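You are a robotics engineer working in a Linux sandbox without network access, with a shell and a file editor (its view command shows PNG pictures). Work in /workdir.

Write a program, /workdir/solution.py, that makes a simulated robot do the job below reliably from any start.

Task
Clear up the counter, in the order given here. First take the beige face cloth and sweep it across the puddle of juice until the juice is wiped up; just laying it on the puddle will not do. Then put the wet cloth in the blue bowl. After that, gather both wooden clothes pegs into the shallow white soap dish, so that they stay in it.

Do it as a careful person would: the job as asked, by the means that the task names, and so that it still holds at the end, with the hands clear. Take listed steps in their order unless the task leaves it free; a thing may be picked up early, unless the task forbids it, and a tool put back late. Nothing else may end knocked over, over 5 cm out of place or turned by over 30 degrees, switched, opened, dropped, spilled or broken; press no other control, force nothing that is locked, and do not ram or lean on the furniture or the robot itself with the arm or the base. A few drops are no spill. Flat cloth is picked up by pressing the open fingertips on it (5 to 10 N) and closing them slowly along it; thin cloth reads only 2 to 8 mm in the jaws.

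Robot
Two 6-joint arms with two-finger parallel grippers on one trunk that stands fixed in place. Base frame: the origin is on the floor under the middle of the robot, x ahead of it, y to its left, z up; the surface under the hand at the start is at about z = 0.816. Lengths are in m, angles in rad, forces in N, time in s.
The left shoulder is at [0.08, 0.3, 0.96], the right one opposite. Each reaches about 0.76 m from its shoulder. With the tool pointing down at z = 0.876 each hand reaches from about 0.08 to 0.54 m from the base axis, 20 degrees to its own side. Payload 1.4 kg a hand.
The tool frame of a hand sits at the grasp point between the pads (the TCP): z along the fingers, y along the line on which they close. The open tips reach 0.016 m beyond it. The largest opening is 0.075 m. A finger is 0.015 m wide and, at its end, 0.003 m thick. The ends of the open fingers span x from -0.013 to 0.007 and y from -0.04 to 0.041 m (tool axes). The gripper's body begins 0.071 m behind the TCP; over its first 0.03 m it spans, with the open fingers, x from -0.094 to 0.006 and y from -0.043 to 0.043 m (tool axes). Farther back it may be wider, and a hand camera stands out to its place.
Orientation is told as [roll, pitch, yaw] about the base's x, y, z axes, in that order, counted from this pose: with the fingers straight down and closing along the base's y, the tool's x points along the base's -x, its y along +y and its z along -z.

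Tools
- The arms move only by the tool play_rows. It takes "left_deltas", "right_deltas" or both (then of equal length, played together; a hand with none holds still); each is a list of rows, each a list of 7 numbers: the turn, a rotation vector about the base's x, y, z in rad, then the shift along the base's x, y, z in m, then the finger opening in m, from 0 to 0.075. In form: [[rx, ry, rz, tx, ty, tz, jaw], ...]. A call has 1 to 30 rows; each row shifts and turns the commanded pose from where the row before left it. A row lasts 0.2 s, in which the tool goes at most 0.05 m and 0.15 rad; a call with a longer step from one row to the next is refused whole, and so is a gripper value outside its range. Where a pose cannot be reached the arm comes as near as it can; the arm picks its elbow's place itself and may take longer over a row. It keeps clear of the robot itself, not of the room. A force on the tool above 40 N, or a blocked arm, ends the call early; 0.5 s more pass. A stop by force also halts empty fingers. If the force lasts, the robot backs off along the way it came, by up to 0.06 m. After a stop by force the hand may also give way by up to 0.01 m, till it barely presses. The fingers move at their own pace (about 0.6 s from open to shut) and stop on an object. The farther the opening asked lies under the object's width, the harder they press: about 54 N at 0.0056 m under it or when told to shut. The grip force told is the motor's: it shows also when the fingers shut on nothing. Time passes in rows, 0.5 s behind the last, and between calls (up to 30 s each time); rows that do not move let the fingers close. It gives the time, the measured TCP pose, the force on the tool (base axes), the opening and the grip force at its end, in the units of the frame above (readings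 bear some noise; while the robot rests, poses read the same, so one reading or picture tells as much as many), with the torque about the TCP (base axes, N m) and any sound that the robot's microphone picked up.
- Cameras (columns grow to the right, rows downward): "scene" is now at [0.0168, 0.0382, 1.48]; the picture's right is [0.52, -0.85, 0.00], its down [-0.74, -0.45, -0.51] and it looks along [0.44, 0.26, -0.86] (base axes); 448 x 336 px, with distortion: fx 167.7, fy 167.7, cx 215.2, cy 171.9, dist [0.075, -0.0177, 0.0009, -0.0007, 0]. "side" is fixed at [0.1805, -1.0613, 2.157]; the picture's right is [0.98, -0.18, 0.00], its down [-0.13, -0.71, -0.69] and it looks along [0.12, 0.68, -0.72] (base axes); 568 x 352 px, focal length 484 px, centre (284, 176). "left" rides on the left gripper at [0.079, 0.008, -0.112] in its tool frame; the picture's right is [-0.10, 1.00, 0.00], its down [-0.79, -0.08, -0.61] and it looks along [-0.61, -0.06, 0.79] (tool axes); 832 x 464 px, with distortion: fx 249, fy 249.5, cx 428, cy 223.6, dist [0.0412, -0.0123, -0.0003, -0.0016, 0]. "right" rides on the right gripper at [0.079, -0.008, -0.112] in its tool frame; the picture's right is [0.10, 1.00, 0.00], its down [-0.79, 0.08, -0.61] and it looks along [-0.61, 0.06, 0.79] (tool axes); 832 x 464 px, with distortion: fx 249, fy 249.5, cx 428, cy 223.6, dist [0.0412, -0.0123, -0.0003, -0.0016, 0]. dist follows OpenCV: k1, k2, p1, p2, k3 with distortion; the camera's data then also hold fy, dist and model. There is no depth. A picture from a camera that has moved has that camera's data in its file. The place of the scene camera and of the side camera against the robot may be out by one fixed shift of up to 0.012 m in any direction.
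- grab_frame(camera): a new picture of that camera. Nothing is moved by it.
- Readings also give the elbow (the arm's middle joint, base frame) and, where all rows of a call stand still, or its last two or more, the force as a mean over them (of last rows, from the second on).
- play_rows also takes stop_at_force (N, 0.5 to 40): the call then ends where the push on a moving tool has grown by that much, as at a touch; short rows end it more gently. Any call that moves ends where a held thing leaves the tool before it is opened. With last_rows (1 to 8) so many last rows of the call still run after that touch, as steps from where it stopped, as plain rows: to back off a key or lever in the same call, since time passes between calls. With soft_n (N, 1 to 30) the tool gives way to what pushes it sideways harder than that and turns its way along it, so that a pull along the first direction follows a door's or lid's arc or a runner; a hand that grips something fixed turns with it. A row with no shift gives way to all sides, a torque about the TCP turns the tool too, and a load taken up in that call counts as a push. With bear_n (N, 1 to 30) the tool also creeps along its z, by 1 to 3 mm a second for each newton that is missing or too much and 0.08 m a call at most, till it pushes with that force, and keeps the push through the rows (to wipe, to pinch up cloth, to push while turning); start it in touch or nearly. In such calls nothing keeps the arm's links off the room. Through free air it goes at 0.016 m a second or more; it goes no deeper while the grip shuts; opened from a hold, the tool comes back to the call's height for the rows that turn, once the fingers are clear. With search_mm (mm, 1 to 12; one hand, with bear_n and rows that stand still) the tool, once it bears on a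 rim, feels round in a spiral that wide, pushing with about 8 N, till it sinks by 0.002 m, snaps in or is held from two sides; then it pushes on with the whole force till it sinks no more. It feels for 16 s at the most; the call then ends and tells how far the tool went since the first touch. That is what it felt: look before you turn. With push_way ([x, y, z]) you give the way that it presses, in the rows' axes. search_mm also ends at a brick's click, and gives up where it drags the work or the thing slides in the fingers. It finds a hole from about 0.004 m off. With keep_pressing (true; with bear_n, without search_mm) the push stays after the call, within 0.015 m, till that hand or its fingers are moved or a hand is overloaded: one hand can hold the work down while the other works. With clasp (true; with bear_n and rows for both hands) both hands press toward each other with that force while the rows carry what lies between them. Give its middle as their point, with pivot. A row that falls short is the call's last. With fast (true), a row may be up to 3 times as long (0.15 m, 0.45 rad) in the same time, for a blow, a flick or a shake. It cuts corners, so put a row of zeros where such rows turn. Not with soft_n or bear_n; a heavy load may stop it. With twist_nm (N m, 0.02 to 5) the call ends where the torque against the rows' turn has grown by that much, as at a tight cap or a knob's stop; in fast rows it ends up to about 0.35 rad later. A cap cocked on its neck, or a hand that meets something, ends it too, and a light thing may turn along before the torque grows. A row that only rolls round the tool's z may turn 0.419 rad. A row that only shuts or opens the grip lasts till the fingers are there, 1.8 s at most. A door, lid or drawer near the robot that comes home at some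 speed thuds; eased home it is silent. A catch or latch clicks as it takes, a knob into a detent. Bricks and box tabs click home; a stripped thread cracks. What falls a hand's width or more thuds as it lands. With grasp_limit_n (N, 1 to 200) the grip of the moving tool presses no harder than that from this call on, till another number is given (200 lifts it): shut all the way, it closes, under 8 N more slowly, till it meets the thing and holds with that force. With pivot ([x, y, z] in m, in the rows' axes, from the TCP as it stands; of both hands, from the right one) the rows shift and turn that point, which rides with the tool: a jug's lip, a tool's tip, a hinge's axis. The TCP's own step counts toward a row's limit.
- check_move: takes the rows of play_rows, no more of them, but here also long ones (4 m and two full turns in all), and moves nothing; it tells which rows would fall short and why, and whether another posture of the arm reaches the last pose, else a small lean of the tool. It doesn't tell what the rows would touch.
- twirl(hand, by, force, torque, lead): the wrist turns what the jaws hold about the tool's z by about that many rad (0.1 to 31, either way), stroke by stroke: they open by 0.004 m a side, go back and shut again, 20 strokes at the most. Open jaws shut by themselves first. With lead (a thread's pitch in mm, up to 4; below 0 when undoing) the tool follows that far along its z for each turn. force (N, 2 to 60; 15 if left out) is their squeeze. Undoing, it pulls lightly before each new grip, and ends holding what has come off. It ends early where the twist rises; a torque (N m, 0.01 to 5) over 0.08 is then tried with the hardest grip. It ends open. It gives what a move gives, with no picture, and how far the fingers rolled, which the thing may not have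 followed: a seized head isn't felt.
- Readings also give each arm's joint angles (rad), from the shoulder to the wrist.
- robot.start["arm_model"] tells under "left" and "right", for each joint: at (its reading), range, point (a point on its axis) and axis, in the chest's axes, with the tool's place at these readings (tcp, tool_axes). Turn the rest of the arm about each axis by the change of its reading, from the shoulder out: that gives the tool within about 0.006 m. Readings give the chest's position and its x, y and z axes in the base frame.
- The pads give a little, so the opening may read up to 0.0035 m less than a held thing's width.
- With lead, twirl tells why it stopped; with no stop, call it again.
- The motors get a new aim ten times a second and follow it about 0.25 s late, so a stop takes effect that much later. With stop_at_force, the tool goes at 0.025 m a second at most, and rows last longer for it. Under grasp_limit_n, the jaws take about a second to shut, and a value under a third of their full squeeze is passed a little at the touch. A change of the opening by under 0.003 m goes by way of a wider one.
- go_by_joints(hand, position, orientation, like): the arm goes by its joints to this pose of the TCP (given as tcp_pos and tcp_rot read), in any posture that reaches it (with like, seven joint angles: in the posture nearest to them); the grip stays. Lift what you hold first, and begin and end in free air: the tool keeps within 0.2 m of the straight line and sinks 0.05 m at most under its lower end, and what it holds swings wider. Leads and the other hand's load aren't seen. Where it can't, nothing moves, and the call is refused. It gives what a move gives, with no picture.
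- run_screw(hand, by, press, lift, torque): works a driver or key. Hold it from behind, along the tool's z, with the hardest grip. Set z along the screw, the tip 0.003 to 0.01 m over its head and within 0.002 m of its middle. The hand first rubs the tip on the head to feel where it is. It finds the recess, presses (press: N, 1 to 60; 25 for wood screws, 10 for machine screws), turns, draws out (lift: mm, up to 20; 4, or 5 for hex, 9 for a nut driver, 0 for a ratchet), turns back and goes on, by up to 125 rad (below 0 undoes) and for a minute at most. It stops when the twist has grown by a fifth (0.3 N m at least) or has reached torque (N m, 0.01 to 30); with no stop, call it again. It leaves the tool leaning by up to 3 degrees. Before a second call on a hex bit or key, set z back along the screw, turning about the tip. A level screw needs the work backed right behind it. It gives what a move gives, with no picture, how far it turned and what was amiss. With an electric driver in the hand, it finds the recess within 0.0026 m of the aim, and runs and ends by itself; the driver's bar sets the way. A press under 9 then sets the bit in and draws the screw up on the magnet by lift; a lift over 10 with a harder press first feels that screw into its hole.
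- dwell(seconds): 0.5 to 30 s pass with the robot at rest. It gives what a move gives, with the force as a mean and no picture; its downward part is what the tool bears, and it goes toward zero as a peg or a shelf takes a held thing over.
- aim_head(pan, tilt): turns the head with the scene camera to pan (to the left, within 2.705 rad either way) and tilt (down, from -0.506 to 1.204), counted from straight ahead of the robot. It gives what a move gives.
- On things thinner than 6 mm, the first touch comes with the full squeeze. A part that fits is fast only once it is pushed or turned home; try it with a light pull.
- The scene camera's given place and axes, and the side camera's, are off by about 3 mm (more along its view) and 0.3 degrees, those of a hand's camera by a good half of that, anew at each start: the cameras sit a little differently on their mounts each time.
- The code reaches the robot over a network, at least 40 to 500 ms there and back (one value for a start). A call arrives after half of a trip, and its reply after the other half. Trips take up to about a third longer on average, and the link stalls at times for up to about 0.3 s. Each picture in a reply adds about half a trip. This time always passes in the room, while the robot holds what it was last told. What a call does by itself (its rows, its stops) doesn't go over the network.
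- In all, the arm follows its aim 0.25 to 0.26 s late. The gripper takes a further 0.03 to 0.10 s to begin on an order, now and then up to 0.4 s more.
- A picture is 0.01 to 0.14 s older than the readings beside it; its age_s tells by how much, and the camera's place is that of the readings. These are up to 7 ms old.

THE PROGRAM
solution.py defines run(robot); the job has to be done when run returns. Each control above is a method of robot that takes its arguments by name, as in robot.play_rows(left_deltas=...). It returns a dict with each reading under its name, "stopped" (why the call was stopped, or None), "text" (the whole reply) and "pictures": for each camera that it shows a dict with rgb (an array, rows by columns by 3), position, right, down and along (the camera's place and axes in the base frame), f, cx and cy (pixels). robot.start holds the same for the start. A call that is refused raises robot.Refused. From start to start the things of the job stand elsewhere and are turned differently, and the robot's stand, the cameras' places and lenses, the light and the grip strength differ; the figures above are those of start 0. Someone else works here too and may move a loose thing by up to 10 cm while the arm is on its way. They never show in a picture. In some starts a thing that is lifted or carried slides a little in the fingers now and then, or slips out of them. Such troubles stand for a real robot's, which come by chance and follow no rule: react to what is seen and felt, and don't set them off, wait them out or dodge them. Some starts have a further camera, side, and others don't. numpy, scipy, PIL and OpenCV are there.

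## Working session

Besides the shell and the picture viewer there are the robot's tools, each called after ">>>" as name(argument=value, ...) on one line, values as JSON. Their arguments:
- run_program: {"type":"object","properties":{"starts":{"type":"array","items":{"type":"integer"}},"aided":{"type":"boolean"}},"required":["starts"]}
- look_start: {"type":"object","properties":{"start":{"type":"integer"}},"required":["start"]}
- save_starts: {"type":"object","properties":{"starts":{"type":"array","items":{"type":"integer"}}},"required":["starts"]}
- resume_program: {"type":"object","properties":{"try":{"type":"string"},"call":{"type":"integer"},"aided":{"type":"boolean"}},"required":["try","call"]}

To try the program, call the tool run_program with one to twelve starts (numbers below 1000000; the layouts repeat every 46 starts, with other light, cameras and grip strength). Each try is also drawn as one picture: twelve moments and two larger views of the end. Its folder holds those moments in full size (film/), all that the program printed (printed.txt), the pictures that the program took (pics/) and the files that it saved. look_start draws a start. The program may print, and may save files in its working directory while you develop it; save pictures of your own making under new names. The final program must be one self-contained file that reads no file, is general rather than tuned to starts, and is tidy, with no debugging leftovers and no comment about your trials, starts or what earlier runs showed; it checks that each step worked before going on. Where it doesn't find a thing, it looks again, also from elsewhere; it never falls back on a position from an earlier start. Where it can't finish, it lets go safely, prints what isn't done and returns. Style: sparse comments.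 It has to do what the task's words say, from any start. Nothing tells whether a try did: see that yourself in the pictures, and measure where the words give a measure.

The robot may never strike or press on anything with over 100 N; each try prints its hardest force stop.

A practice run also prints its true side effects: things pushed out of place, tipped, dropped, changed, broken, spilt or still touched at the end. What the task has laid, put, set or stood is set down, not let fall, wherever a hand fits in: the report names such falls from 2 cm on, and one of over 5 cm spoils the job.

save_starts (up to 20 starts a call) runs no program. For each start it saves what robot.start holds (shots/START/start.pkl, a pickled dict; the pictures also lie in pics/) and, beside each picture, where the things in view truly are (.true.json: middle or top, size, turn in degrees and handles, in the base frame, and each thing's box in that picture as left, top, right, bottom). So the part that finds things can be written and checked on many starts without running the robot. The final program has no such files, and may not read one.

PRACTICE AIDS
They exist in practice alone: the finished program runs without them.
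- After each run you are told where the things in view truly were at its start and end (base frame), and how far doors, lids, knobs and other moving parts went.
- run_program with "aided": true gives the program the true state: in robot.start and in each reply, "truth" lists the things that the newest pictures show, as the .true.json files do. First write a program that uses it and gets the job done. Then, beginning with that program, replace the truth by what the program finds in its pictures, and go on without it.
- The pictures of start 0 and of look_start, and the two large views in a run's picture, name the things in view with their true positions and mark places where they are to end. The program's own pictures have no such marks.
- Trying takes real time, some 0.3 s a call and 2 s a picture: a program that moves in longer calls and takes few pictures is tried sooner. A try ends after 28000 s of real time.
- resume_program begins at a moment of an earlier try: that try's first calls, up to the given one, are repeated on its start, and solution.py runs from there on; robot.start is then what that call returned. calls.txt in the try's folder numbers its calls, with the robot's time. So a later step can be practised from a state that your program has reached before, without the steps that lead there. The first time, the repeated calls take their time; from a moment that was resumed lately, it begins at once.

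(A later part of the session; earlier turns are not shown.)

View /workdir/dev/a.png

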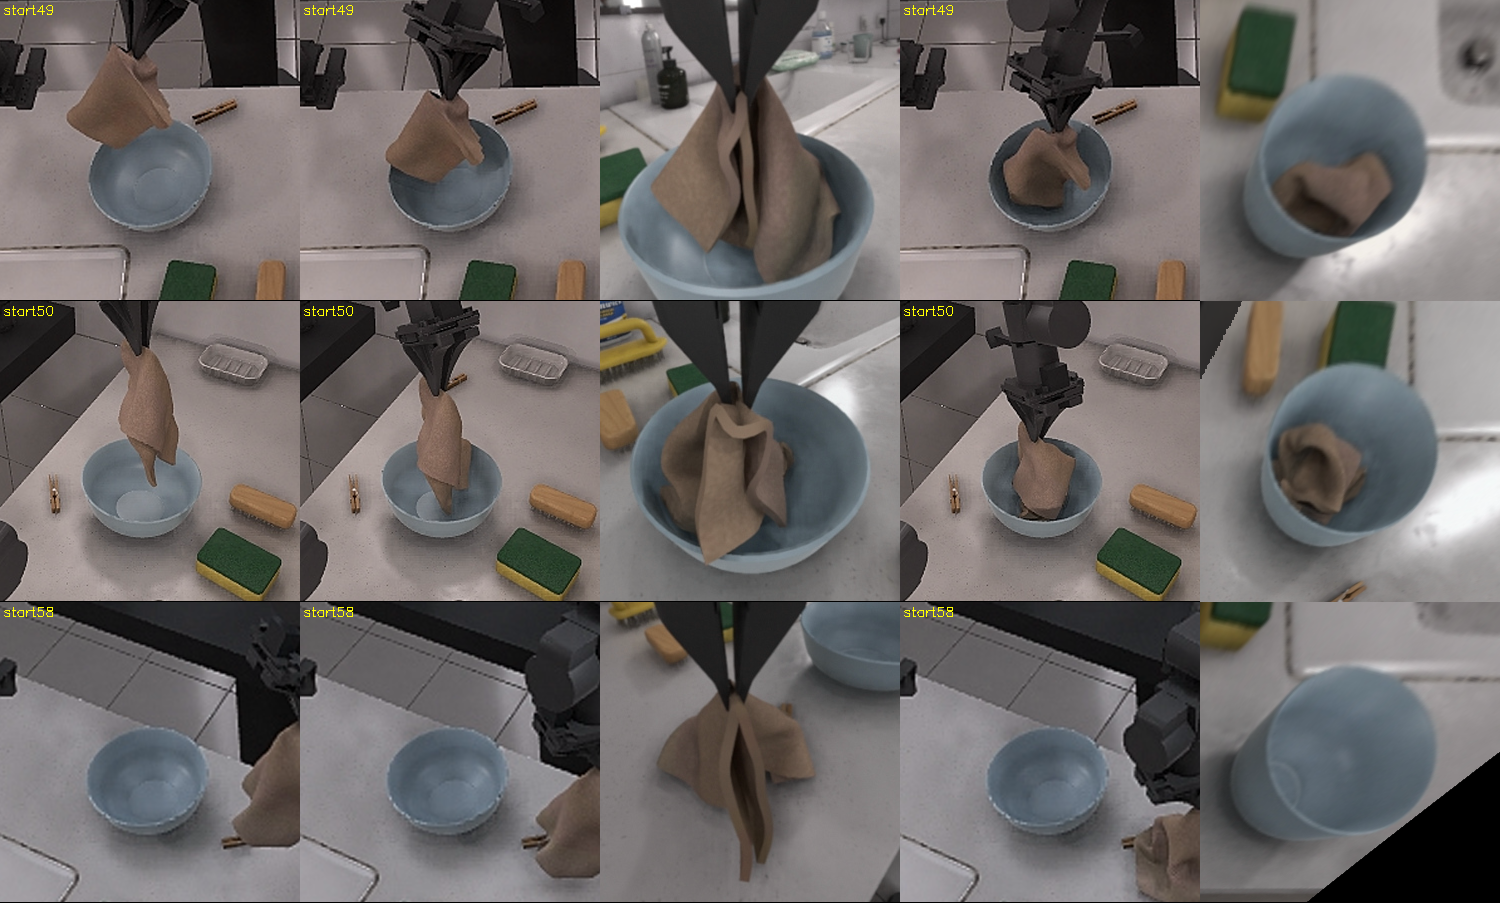

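```bash
cd /workdir && cat mk.sh && cat src/a_base.py
```

```text
cd /workdir
cat src/a_base.py src/b_find.py src/c_plan.py src/d_job.py > solution.py
[ "$1" = final ] || cat dev/wrap.py >> solution.py
python3 -m py_compile solution.py && wc -l solution.py
"""Wipe up the juice with the face cloth, put the cloth in the bowl, then the pegs in the soap dish.

The left arm does the work and its camera does the measuring. The wrist's angle error is
read off the room's straight edges, and things are found in plan views of the counter.
"""
from collections import namedtuple
from itertools import product

import cv2
import numpy as np
from scipy.spatial import cKDTree
from scipy.spatial.transform import Rotation

COUNTER = 0.816
TIP = 0.017
PEG_LENGTH, PEG_WIDTH, PEG_HEIGHT = 0.072, 0.012, 0.010
DISH_HALF, DISH_CORNER, DISH_HEIGHT = np.array([0.0625, 0.045]), 0.026, 0.024
BOWL_RADIUS, BOWL_HEIGHT = 0.084, 0.071
WORK_AREA = (0.28, 0.98, -0.32, 0.68)
DOWN = np.diag([-1.0, 1.0, -1.0])
UP = np.array([0.0, 0.0, 1.0])
deg = np.radians
norm = np.linalg.norm


class Setback(Exception):
    pass


def turn(vector):
    return cv2.Rodrigues(np.array(vector, float))[0]


def turn_between(start, end):
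    return Rotation.from_matrix(end @ start.T).as_rotvec()


def heading(angle):
    return np.array([np.cos(angle), np.sin(angle)])


def at(xy, height):
    return np.array([xy[0], xy[1], COUNTER + height])


def attitude(yaw, lean=0.0, bank=0.0):
    """Tool rotation: the camera faces along yaw, lean swings the fingers that way, bank to the left."""
    return turn([0, 0, yaw]) @ turn([bank, 0, 0]) @ turn([0, -lean, 0]) @ DOWN


def hand_parts(opening):
    """Corner points of the two fingers and of the palm, in the tool frame."""
    half = opening / 2
    sections = [(0.016, -0.013, 0.003), (-0.035, -0.036, 0.016), (-0.071, -0.094, 0.023)]
    finger = np.array([(x, half + y, z) for z, back, thick in sections
                       for x in (back, 0.007) for y in (0, thick)])
    palm = np.array(list(product((-0.094, 0.006), (-0.044, 0.044), (-0.071, -0.101))))
    return finger, finger * [1, -1, 1], palm


class Arm:
    """Kinematics with narrowed joint ranges: a nearly straight elbow makes the readings unreliable."""

    def __init__(self, model, chest):
        limits = np.array(model["range"])
        self.joints = np.flatnonzero(limits[:, 1] > limits[:, 0])
        self.rest = np.array(model["at"])[self.joints]
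        self.points = np.array(model["point"])[self.joints] + chest
        axes = np.array(model["axis"])[self.joints]
        self.axes = axes / norm(axes, axis=1)[:, None]
        self.tcp = np.array(model["tcp"]) + chest
        self.rot = Rotation.from_matrix(np.array(model["tool_axes"]).T).as_matrix()
        self.low = limits[self.joints, 0] + [0.1, 0.1, 0.65, 0.04, 0.1, 0.08]
        self.high = limits[self.joints, 1] - [0.1, 0.1, 0.1, 0.04, 0.1, 0.08]

    def forward(self, q):
        rot, shift, points, axes = np.eye(3), np.zeros(3), [], []
        for point, axis, angle in zip(self.points, self.axes, q - self.rest):
            points.append(rot @ point + shift)
            axes.append(rot @ axis)
            rot = rot @ turn(axis * angle)
            shift = points[-1] - rot @ point
        return rot @ self.tcp + shift, rot @ self.rot, np.array(points), np.array(axes)

    def solve(self, pos, rot):
        q, last = self.rest.copy(), np.inf
        for count in range(25):
            now, now_rot, points, axes = self.forward(q)
            error = np.r_[pos - now, 0.3 * turn_between(now_rot, rot)]
            if norm(error) < 3e-4:
                return q
            if count > 5 and norm(error) > 0.95 * last:
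                break
            last = norm(error)
            jacobian = np.c_[np.cross(axes, now - points), 0.3 * axes].T
            step = np.linalg.solve(jacobian.T @ jacobian + 2e-5 * np.eye(6), jacobian.T @ error)
            q = np.clip(q + step / max(1.0, np.abs(step).max() / 0.5), self.low, self.high)
        return None

    def bearing(self, pos):
        return np.arctan2(pos[1] - self.points[0, 1], pos[0] - self.points[0, 0])


class Camera:
    def __init__(self, picture):
        self.rgb = np.ascontiguousarray(picture["rgb"], np.uint8)
        self.position = np.array(picture["position"], float)
        self.axes = np.array([picture[key] for key in ("right", "down", "along")], float)
        self.focal = np.array([picture["f"], picture.get("fy", picture["f"])])
        self.centre = np.array([picture["cx"], picture["cy"]])
        self.dist = np.array(picture.get("dist", np.zeros(5)), float)

    def project(self, points):
        local = (np.asarray(points) - self.position) @ self.axes.T
        flat = local[..., :2] / np.maximum(local[..., 2:], 1e-3)
        x, y = flat[..., 0], flat[..., 1]
        k1, k2, p1, p2, k3 = self.dist
        r2 = np.minimum(x * x + y * y, 4.0)
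        radial = 1 + r2 * (k1 + r2 * (k2 + r2 * k3))
        bent = np.stack([x * radial + 2 * p1 * x * y + p2 * (r2 + 2 * x * x),
                         y * radial + p1 * (r2 + 2 * y * y) + 2 * p2 * x * y], -1)
        return np.clip(bent * self.focal + self.centre, -5000, 5000)

    def rays(self, pixels):
        matrix = np.diag([*self.focal, 1.0])
        matrix[:2, 2] = self.centre
        flat = cv2.undistortPoints(np.array(pixels, float).reshape(-1, 1, 2), matrix, self.dist)
        return np.c_[flat.reshape(-1, 2), np.ones(len(flat))] @ self.axes

    def outline(self, points):
        mask = np.zeros(self.rgb.shape[:2], np.uint8)
        cv2.fillConvexPoly(mask, cv2.convexHull(self.project(points).round().astype(np.int32)), 1)
        return mask > 0

    def edge_planes(self, hidden):
        """Normals of the planes through the camera and each straight edge, and the edges' lengths."""
        grey = cv2.cvtColor(self.rgb, cv2.COLOR_RGB2GRAY)
        grey = np.clip(grey * (192 / max(np.median(grey), 40)) - 50, 0, 255).astype(np.uint8)
        lines = cv2.createLineSegmentDetector(cv2.LSD_REFINE_STD, 0.8, 0.6, 1.0).detect(grey)[0]
        if lines is None:
            return np.zeros((0, 3)), np.zeros(0)
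        lines = lines.reshape(-1, 2, 2)
        length = norm(lines[:, 0] - lines[:, 1], axis=1)
        column, row = np.clip(lines.mean(1), 0, np.array(grey.shape[::-1]) - 1).astype(int).T
        keep = (length > 18) & ~hidden[row, column]
        normals = np.cross(self.rays(lines[:, 0]), self.rays(lines[:, 1]))[keep]
        return normals / norm(normals, axis=1)[:, None], np.minimum(length[keep], 150)


class WristError:
    """Offsets of the three wrist joints that make the room's edges run along the base axes."""

    def __init__(self):
        self.offsets = np.zeros(3)
        self.samples = []

    def add(self, normals, weights, wrist_axes):
        self.samples = self.samples[:3] + self.samples[3:][-8:] + [(normals, weights, wrist_axes)]
        if len(self.samples) <= 3:
            grid = np.array(list(product(deg(np.arange(-9.0, 9.1)), repeat=3)))
            score = np.zeros(len(grid))
            for normals, weights, axes in self.samples:
                turns = Rotation.from_rotvec(grid @ axes).as_matrix().astype(np.float32)
                miss = np.abs(turns @ normals.T.astype(np.float32)).min(1)
                score += np.exp(-0.5 * (miss / 0.012) ** 2) @ weights
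            self.offsets = grid[np.argmax(score * np.exp(-0.5 * (norm(grid, axis=1) / 0.25) ** 2))]
        for spread in (0.012, 0.009, 0.007, 0.007):
            matrix, gradient = np.eye(3), np.zeros(3)
            for normals, weights, axes in self.samples:
                turned = normals @ turn(self.offsets @ axes).T
                nearest = np.eye(3)[np.abs(turned).argmin(1)]
                miss = (turned * nearest).sum(1)
                jacobian = np.cross(turned, nearest) @ axes.T
                weighted = jacobian.T * weights * np.exp(-0.5 * (miss / spread) ** 2)
                matrix += weighted @ jacobian
                gradient += weighted @ miss
            self.offsets = self.offsets - np.linalg.solve(matrix, gradient)

    def rotation(self, wrist_axes):
        return turn(self.offsets @ wrist_axes)


def disc(size):
    size = int(size) | 1
    return cv2.getStructuringElement(cv2.MORPH_ELLIPSE, (size, size))


def morph(mask, operation, size):
    return cv2.morphologyEx(mask.astype(np.uint8), operation, disc(size)) > 0


def grow(mask, size):
    return morph(mask, cv2.MORPH_DILATE, size)


def blobs(mask, least):
    count, labels, stats, _ = cv2.connectedComponentsWithStats(mask.astype(np.uint8))
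    order = sorted(range(1, count), key=lambda label: -stats[label, cv2.CC_STAT_AREA])
    return [labels == label for label in order if stats[label, cv2.CC_STAT_AREA] >= least]


def depth_inside(mask):
    return cv2.distanceTransform(np.pad(mask, 1).astype(np.uint8), cv2.DIST_L2, 5)[1:-1, 1:-1]


class View:
    """A picture as log brightness, warmth (red over blue) and yellowness, with the hand masked out."""

    def __init__(self, camera, hidden, cast=None):
        self.camera, self.hidden = camera, hidden
        red, green, blue = np.log(cv2.GaussianBlur(camera.rgb.astype(np.float32), (0, 0), 0.6) + 8).transpose(2, 0, 1)
        self.layers = np.dstack([(red + green + blue) / 3, red - blue, green - (red + blue) / 2, ~hidden])
        if cast is None:
            plan = self.plan(0, cell=0.004)
            bright = plan.seen & (plan.light >= np.median(plan.light[plan.seen]))
            cast = np.median(plan.warm[bright]), np.median(plan.yellow[bright])
        self.cast = cast
        self.layers[..., 1:3] -= cast

    def plan(self, height, area=WORK_AREA, cell=0.002):
        return Plan(self, height, area, cell)


class Plan:
    """A view resampled on a level plane: rows run along x, columns along y."""

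    def __init__(self, view, height, area, cell):
        self.cell = cell
        self.xs, self.ys = np.arange(area[0], area[1], cell), np.arange(area[2], area[3], cell)
        self.xy = np.dstack(np.meshgrid(self.xs, self.ys, indexing="ij"))
        points = np.dstack([self.xy, np.full(self.xy.shape[:2], COUNTER + height)])
        self.pixels = view.camera.project(points).astype(np.float32)
        self.light, self.warm, self.yellow, seen = self.sample(view.layers).transpose(2, 0, 1).copy()
        self.seen = seen > 0.99

    def sample(self, image):
        return cv2.remap(image.astype(np.float32), self.pixels, None, cv2.INTER_LINEAR)

    def cells(self, length):
        return max(1, round(length / self.cell))

    def blobs(self, mask, area):
        return blobs(mask, area / self.cell ** 2)


def around(xy, reach):
    return xy[0] - reach, xy[0] + reach, xy[1] - reach, xy[1] + reach


class Hand:
    """Moves the left hand in true poses and takes its pictures."""

    def __init__(self, robot):
        self.robot, self.reading = robot, robot.start
        self.arm = Arm(robot.start["arm_model"]["left"], np.array(robot.start["chest position"]))
        self.error = WristError()
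        self.target, self.target_rot = self.pos, self.read_rot
        self.jaw = float(np.clip(self.opening, 0, 0.075))
        self.cast = None

    @property
    def pos(self):
        return np.array(self.reading["left_tcp_pos"], float)

    @property
    def read_rot(self):
        return Rotation.from_euler("xyz", self.reading["left_tcp_rot"]).as_matrix() @ DOWN

    @property
    def fix(self):
        return self.error.rotation(self.wrist_axes)

    @property
    def wrist_axes(self):
        return self.arm.forward(np.array(self.reading["left_joint angles"])[self.arm.joints])[3][3:]

    @property
    def rot(self):
        return self.fix @ self.read_rot

    @property
    def opening(self):
        return self.reading["left_opening"]

    def aim(self, pos, rot):
        """The rotation to ask for so that the tool truly has rot, or None where it is out of reach."""
        q = self.arm.solve(pos, self.fix.T @ rot)
        return None if q is None else self.error.rotation(self.arm.forward(q)[3][3:]).T @ rot

    def reaches(self, pos, rot):
        return self.aim(pos, rot) is not None

    def leaned(self, pos, rot):
        """Rot, leaned away from the shoulder as little as it takes to reach pos."""
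        side = np.r_[heading(self.arm.bearing(pos) - np.pi / 2), 0]
        for coarse in range(0, 97, 8):
            if self.reaches(pos, turn(side * deg(coarse)) @ rot):
                options = (turn(side * deg(fine)) @ rot for fine in range(max(coarse - 6, 0), coarse + 1, 2))
                return next(option for option in options if self.reaches(pos, option))
        raise Setback("a place is out of reach")

    def play(self, rows, **options):
        for first in range(0, len(rows), 30):
            part = [[float(value) for value in row] for row in rows[first:first + 30]]
            self.reading = self.robot.play_rows(left_deltas=part, **options)
            self.jaw = part[-1][6]
            if self.reading["stopped"]:
                self.target, self.target_rot = self.pos, self.read_rot
                raise Setback(f"a move was cut short ({self.reading['stopped']})")
            for row in part:
                self.target, self.target_rot = self.target + row[3:6], turn(row[:3]) @ self.target_rot

    def path(self, poses, step=0.025, jaw=None):
        """Go through the poses in straight lines, leaning wherever the reach calls for it."""
        jaw = self.jaw if jaw is None else jaw
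        pos, rot, asked, rows = self.target, self.fix @ self.target_rot, self.target_rot, []
        for goal, goal_rot in poses:
            start, swing = pos, turn_between(rot, goal_rot)
            count = int(max(1, np.ceil(norm(goal - start) / step), np.ceil(norm(swing) / 0.11)))
            for part in np.arange(1, count + 1) / count:
                point = start + part * (goal - start)
                wanted = self.aim(point, self.leaned(point, turn(part * swing) @ rot))
                delta = np.r_[turn_between(asked, wanted), point - pos]
                pieces = int(norm(delta[:3]) / 0.14) + 1
                rows += [[*delta / pieces, jaw]] * pieces
                pos, asked = point, wanted
            rot = goal_rot
        self.play(rows)

    def move(self, pos, rot=None, **options):
        self.path([(np.array(pos), self.fix @ self.target_rot if rot is None else rot)], **options)

    def shift(self, offset, step=0.01):
        count = int(norm(offset) / step) + 1
        self.play([[0, 0, 0, *np.array(offset) / count, self.jaw]] * count)

    def settle(self, pos, tolerance=0.003):
        """Take up what the soft joints leave between the tool and pos."""
        for _ in range(3):
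            if norm(pos - self.pos) > tolerance:
                self.shift(np.clip(pos - self.pos, -0.012, 0.012))

    def set_jaw(self, *openings):
        self.play([[0] * 6 + [opening] for opening in openings])

    def view(self, picture, learn=True):
        camera = Camera(picture)
        hidden = np.zeros(camera.rgb.shape[:2], bool)
        barrel = np.array(list(product((-0.075, -0.013), (-0.031, 0.031), (-0.09, -0.16))))
        for part in (*hand_parts(self.opening), barrel):
            hidden |= camera.outline(self.pos + part @ self.read_rot.T)
        hidden = grow(hidden, 13)
        if learn:
            self.error.add(*camera.edge_planes(hidden), self.wrist_axes)
        fix = self.fix
        camera.position = self.pos + fix @ (camera.position - self.pos)
        camera.axes = camera.axes @ fix.T
        return View(camera, hidden, self.cast)

    def look(self, learn=True):
        return self.view(self.robot.grab_frame(camera="left")["pictures"]["left"], learn)
```

```bash
cd /workdir && cat src/b_find.py
```

```text
Peg = namedtuple("Peg", "xy angle")
Dish = namedtuple("Dish", "xy angle score")
Bowl = namedtuple("Bowl", "xy score")
Cloth = namedtuple("Cloth", "plan mask")


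def dish_distance(points, angle, middle=0):
    """Signed distance from the dish's rim, negative inside."""
    offset = points - middle
    local = np.stack([offset @ heading(angle), offset @ heading(angle + np.pi / 2)], -1)
    excess = np.abs(local) - DISH_HALF + DISH_CORNER
    return norm(np.maximum(excess, 0), axis=-1) + np.minimum(excess.max(-1), 0) - DISH_CORNER


def kernel_grid(reach, cell):
    steps = np.arange(-round(reach / cell), round(reach / cell) + 1) * cell
    return np.dstack(np.meshgrid(steps, steps, indexing="ij"))


def match(image, kernel):
    return cv2.filter2D(image.astype(np.float32), -1, kernel.astype(np.float32), borderType=cv2.BORDER_CONSTANT)


def peak(plan, score):
    index = np.unravel_index(np.argmax(score), score.shape)
    return plan.xy[index], float(score[index])


def tinted(plan, least):
    """Where the plan is brown or orange, as cloth, juice and wood are."""
    return plan.seen & (plan.warm > least) & (plan.yellow < 0.06 + 0.1 * plan.warm)


def find_dish(view, area=WORK_AREA):
    plan = view.plan(DISH_HEIGHT, area)
    smooth = cv2.GaussianBlur(plan.light, (0, 0), 0.7)
    slope = np.gradient(smooth, axis=0) + 1j * np.gradient(smooth, axis=1)
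    usable = ~grow(~plan.seen | (plan.warm > 0.12) | (plan.warm < -0.12), 5)
    edges = usable * slope ** 2 / (np.abs(slope) ** 2 + 0.02 ** 2)
    offsets, best = kernel_grid(0.08, plan.cell), Dish(None, 0, 0)
    for angle in deg(np.arange(0, 180, 4)):
        distance = dish_distance(offsets, angle)
        normal = np.gradient(distance, axis=0) + 1j * np.gradient(distance, axis=1)
        band = np.exp(-0.5 * ((distance + 0.002) / 0.002) ** 2)
        kernel = band / band.sum() * np.exp(2j * np.angle(normal))
        xy, score = peak(plan, match(edges.real, kernel.real) + match(edges.imag, kernel.imag))
        best = max(best, Dish(xy, angle, score), key=lambda dish: dish.score)
    return best if best.score > 0.52 else None


def find_bowl(view, area=WORK_AREA):
    plan = view.plan(BOWL_HEIGHT, area)
    blue = morph(plan.seen & (plan.warm < -0.11), cv2.MORPH_OPEN, 3)
    other = plan.seen & ~blue & (plan.warm < 0.1)
    beyond = norm(kernel_grid(BOWL_RADIUS + 0.01, plan.cell), axis=2) - BOWL_RADIUS
    inner, outer = np.abs(beyond + 0.004) <= 0.004, np.abs(beyond - 0.004) < 0.004
    xy, score = peak(plan, match(blue * 1.0 - other, inner / inner.sum()) - match(blue, outer / outer.sum()))
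    return Bowl(xy, score) if score > 0.3 else None


def find_pegs(view, area=WORK_AREA):
    plan = view.plan(PEG_HEIGHT / 2, area, 0.001)
    wood = morph(tinted(plan, 0.24), cv2.MORPH_CLOSE, 9)
    wood &= ~grow(morph(wood, cv2.MORPH_OPEN, 33), 5)
    pegs = []
    for blob in plan.blobs(wood, 4e-4):
        points = plan.xy[blob]
        across, along = np.linalg.eigh(np.cov(points.T))[1].T
        low, high = np.percentile(points @ np.c_[along, across], [0.5, 99.5], axis=0)
        length, width = high - low
        shaped = abs(length - PEG_LENGTH) < 0.014 and width < 0.03
        if shaped and np.std(plan.light[blob]) > 0.11 and plan.seen[grow(blob, 5)].all():
            middle = along * (low[0] + high[0]) / 2 + across * (points @ across).mean()
            pegs.append(Peg(middle, np.arctan2(along[1], along[0])))
    return pegs


def find_puddle(view):
    """Points that cover the roundest patch of juice colour."""
    plan = view.plan(0)
    juice = morph(tinted(plan, 0.33), cv2.MORPH_CLOSE, 5)
    for blob in plan.blobs(morph(juice, cv2.MORPH_OPEN, plan.cells(0.024)), 0.002):
        narrow, wide = np.sqrt(np.linalg.eigvalsh(np.cov(plan.xy[blob].T)))
        if narrow > 0.013 and wide < 2 * narrow and plan.seen[grow(blob, 5)].all():
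            return plan.xy[juice & grow(blob, 7)]
    return None


def find_wall(view):
    """The y of the shaded line where the counter meets the wall on the left."""
    plan = view.plan(0, (0.4, 0.65, 0.3, 0.75))
    dip = cv2.GaussianBlur(plan.light, (0, 0), 8) - cv2.GaussianBlur(plan.light, (0, 0), 1.5)
    profile = np.median(np.where(grow(~plan.seen, 21), 0, dip), axis=0)
    return plan.ys[np.argmax(profile)] if profile.max() > 0.07 else None


def peg_distance(points, peg):
    offset = points - peg.xy
    along = np.clip(offset @ heading(peg.angle), -PEG_LENGTH / 2, PEG_LENGTH / 2)
    return norm(offset - along[..., None] * heading(peg.angle), axis=-1) - PEG_WIDTH / 2


def find_cloth(view, height=0.003, area=WORK_AREA):
    """The plan and, in it, the largest broad patch of beige."""
    plan = view.plan(height, area)
    beige = tinted(plan, 0.12) & (plan.light < np.percentile(plan.light[plan.seen], 80) - 0.12)
    for blob in plan.blobs(morph(morph(beige, cv2.MORPH_CLOSE, 3), cv2.MORPH_OPEN, plan.cells(0.03)), 0.003):
        if np.percentile(plan.warm[blob], 40) < 0.42:
            return Cloth(plan, blob)
    return None


def find_juice(view, puddle, pegs, held):
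    """Points near the puddle's place that still show juice, and the share of that place in sight."""
    middle = puddle.mean(0)
    plan = view.plan(0, around(middle, 0.2))
    gap = cKDTree(puddle).query(plan.xy)[0]
    clear = plan.seen & ~grow(plan.sample(held) > 0, 5)
    counter = np.median(plan.warm[clear & (gap < 0.08)])
    juice = clear & tinted(plan, counter + 0.09) & (gap < 0.07)
    for peg in pegs:
        juice &= peg_distance(plan.xy, peg) > 0.012
    return plan.xy[morph(juice, cv2.MORPH_OPEN, 3)], clear[gap < 0.015].mean()


def find_held(view, pos):
    """The pixels of what hangs from the fingertips."""
    beige = morph((view.layers[..., 1] > 0.1) & ~view.hidden, cv2.MORPH_OPEN, 5)
    tips = view.camera.outline(pos + 0.02 * np.r_[np.eye(3), -np.eye(3)])
    return np.any([blob for blob in blobs(beige, 300) if blob[tips].any()] + [np.zeros_like(tips)], axis=0)


def find_clutter(view):
    """Points of the counter that coloured or dark things cover."""
    plan = view.plan(0, cell=0.005)
    odd = (np.abs(plan.warm) > 0.3) | (np.abs(plan.yellow) > 0.12)
    return plan.xy[morph(odd & plan.seen, cv2.MORPH_OPEN, plan.cells(0.025))]
```

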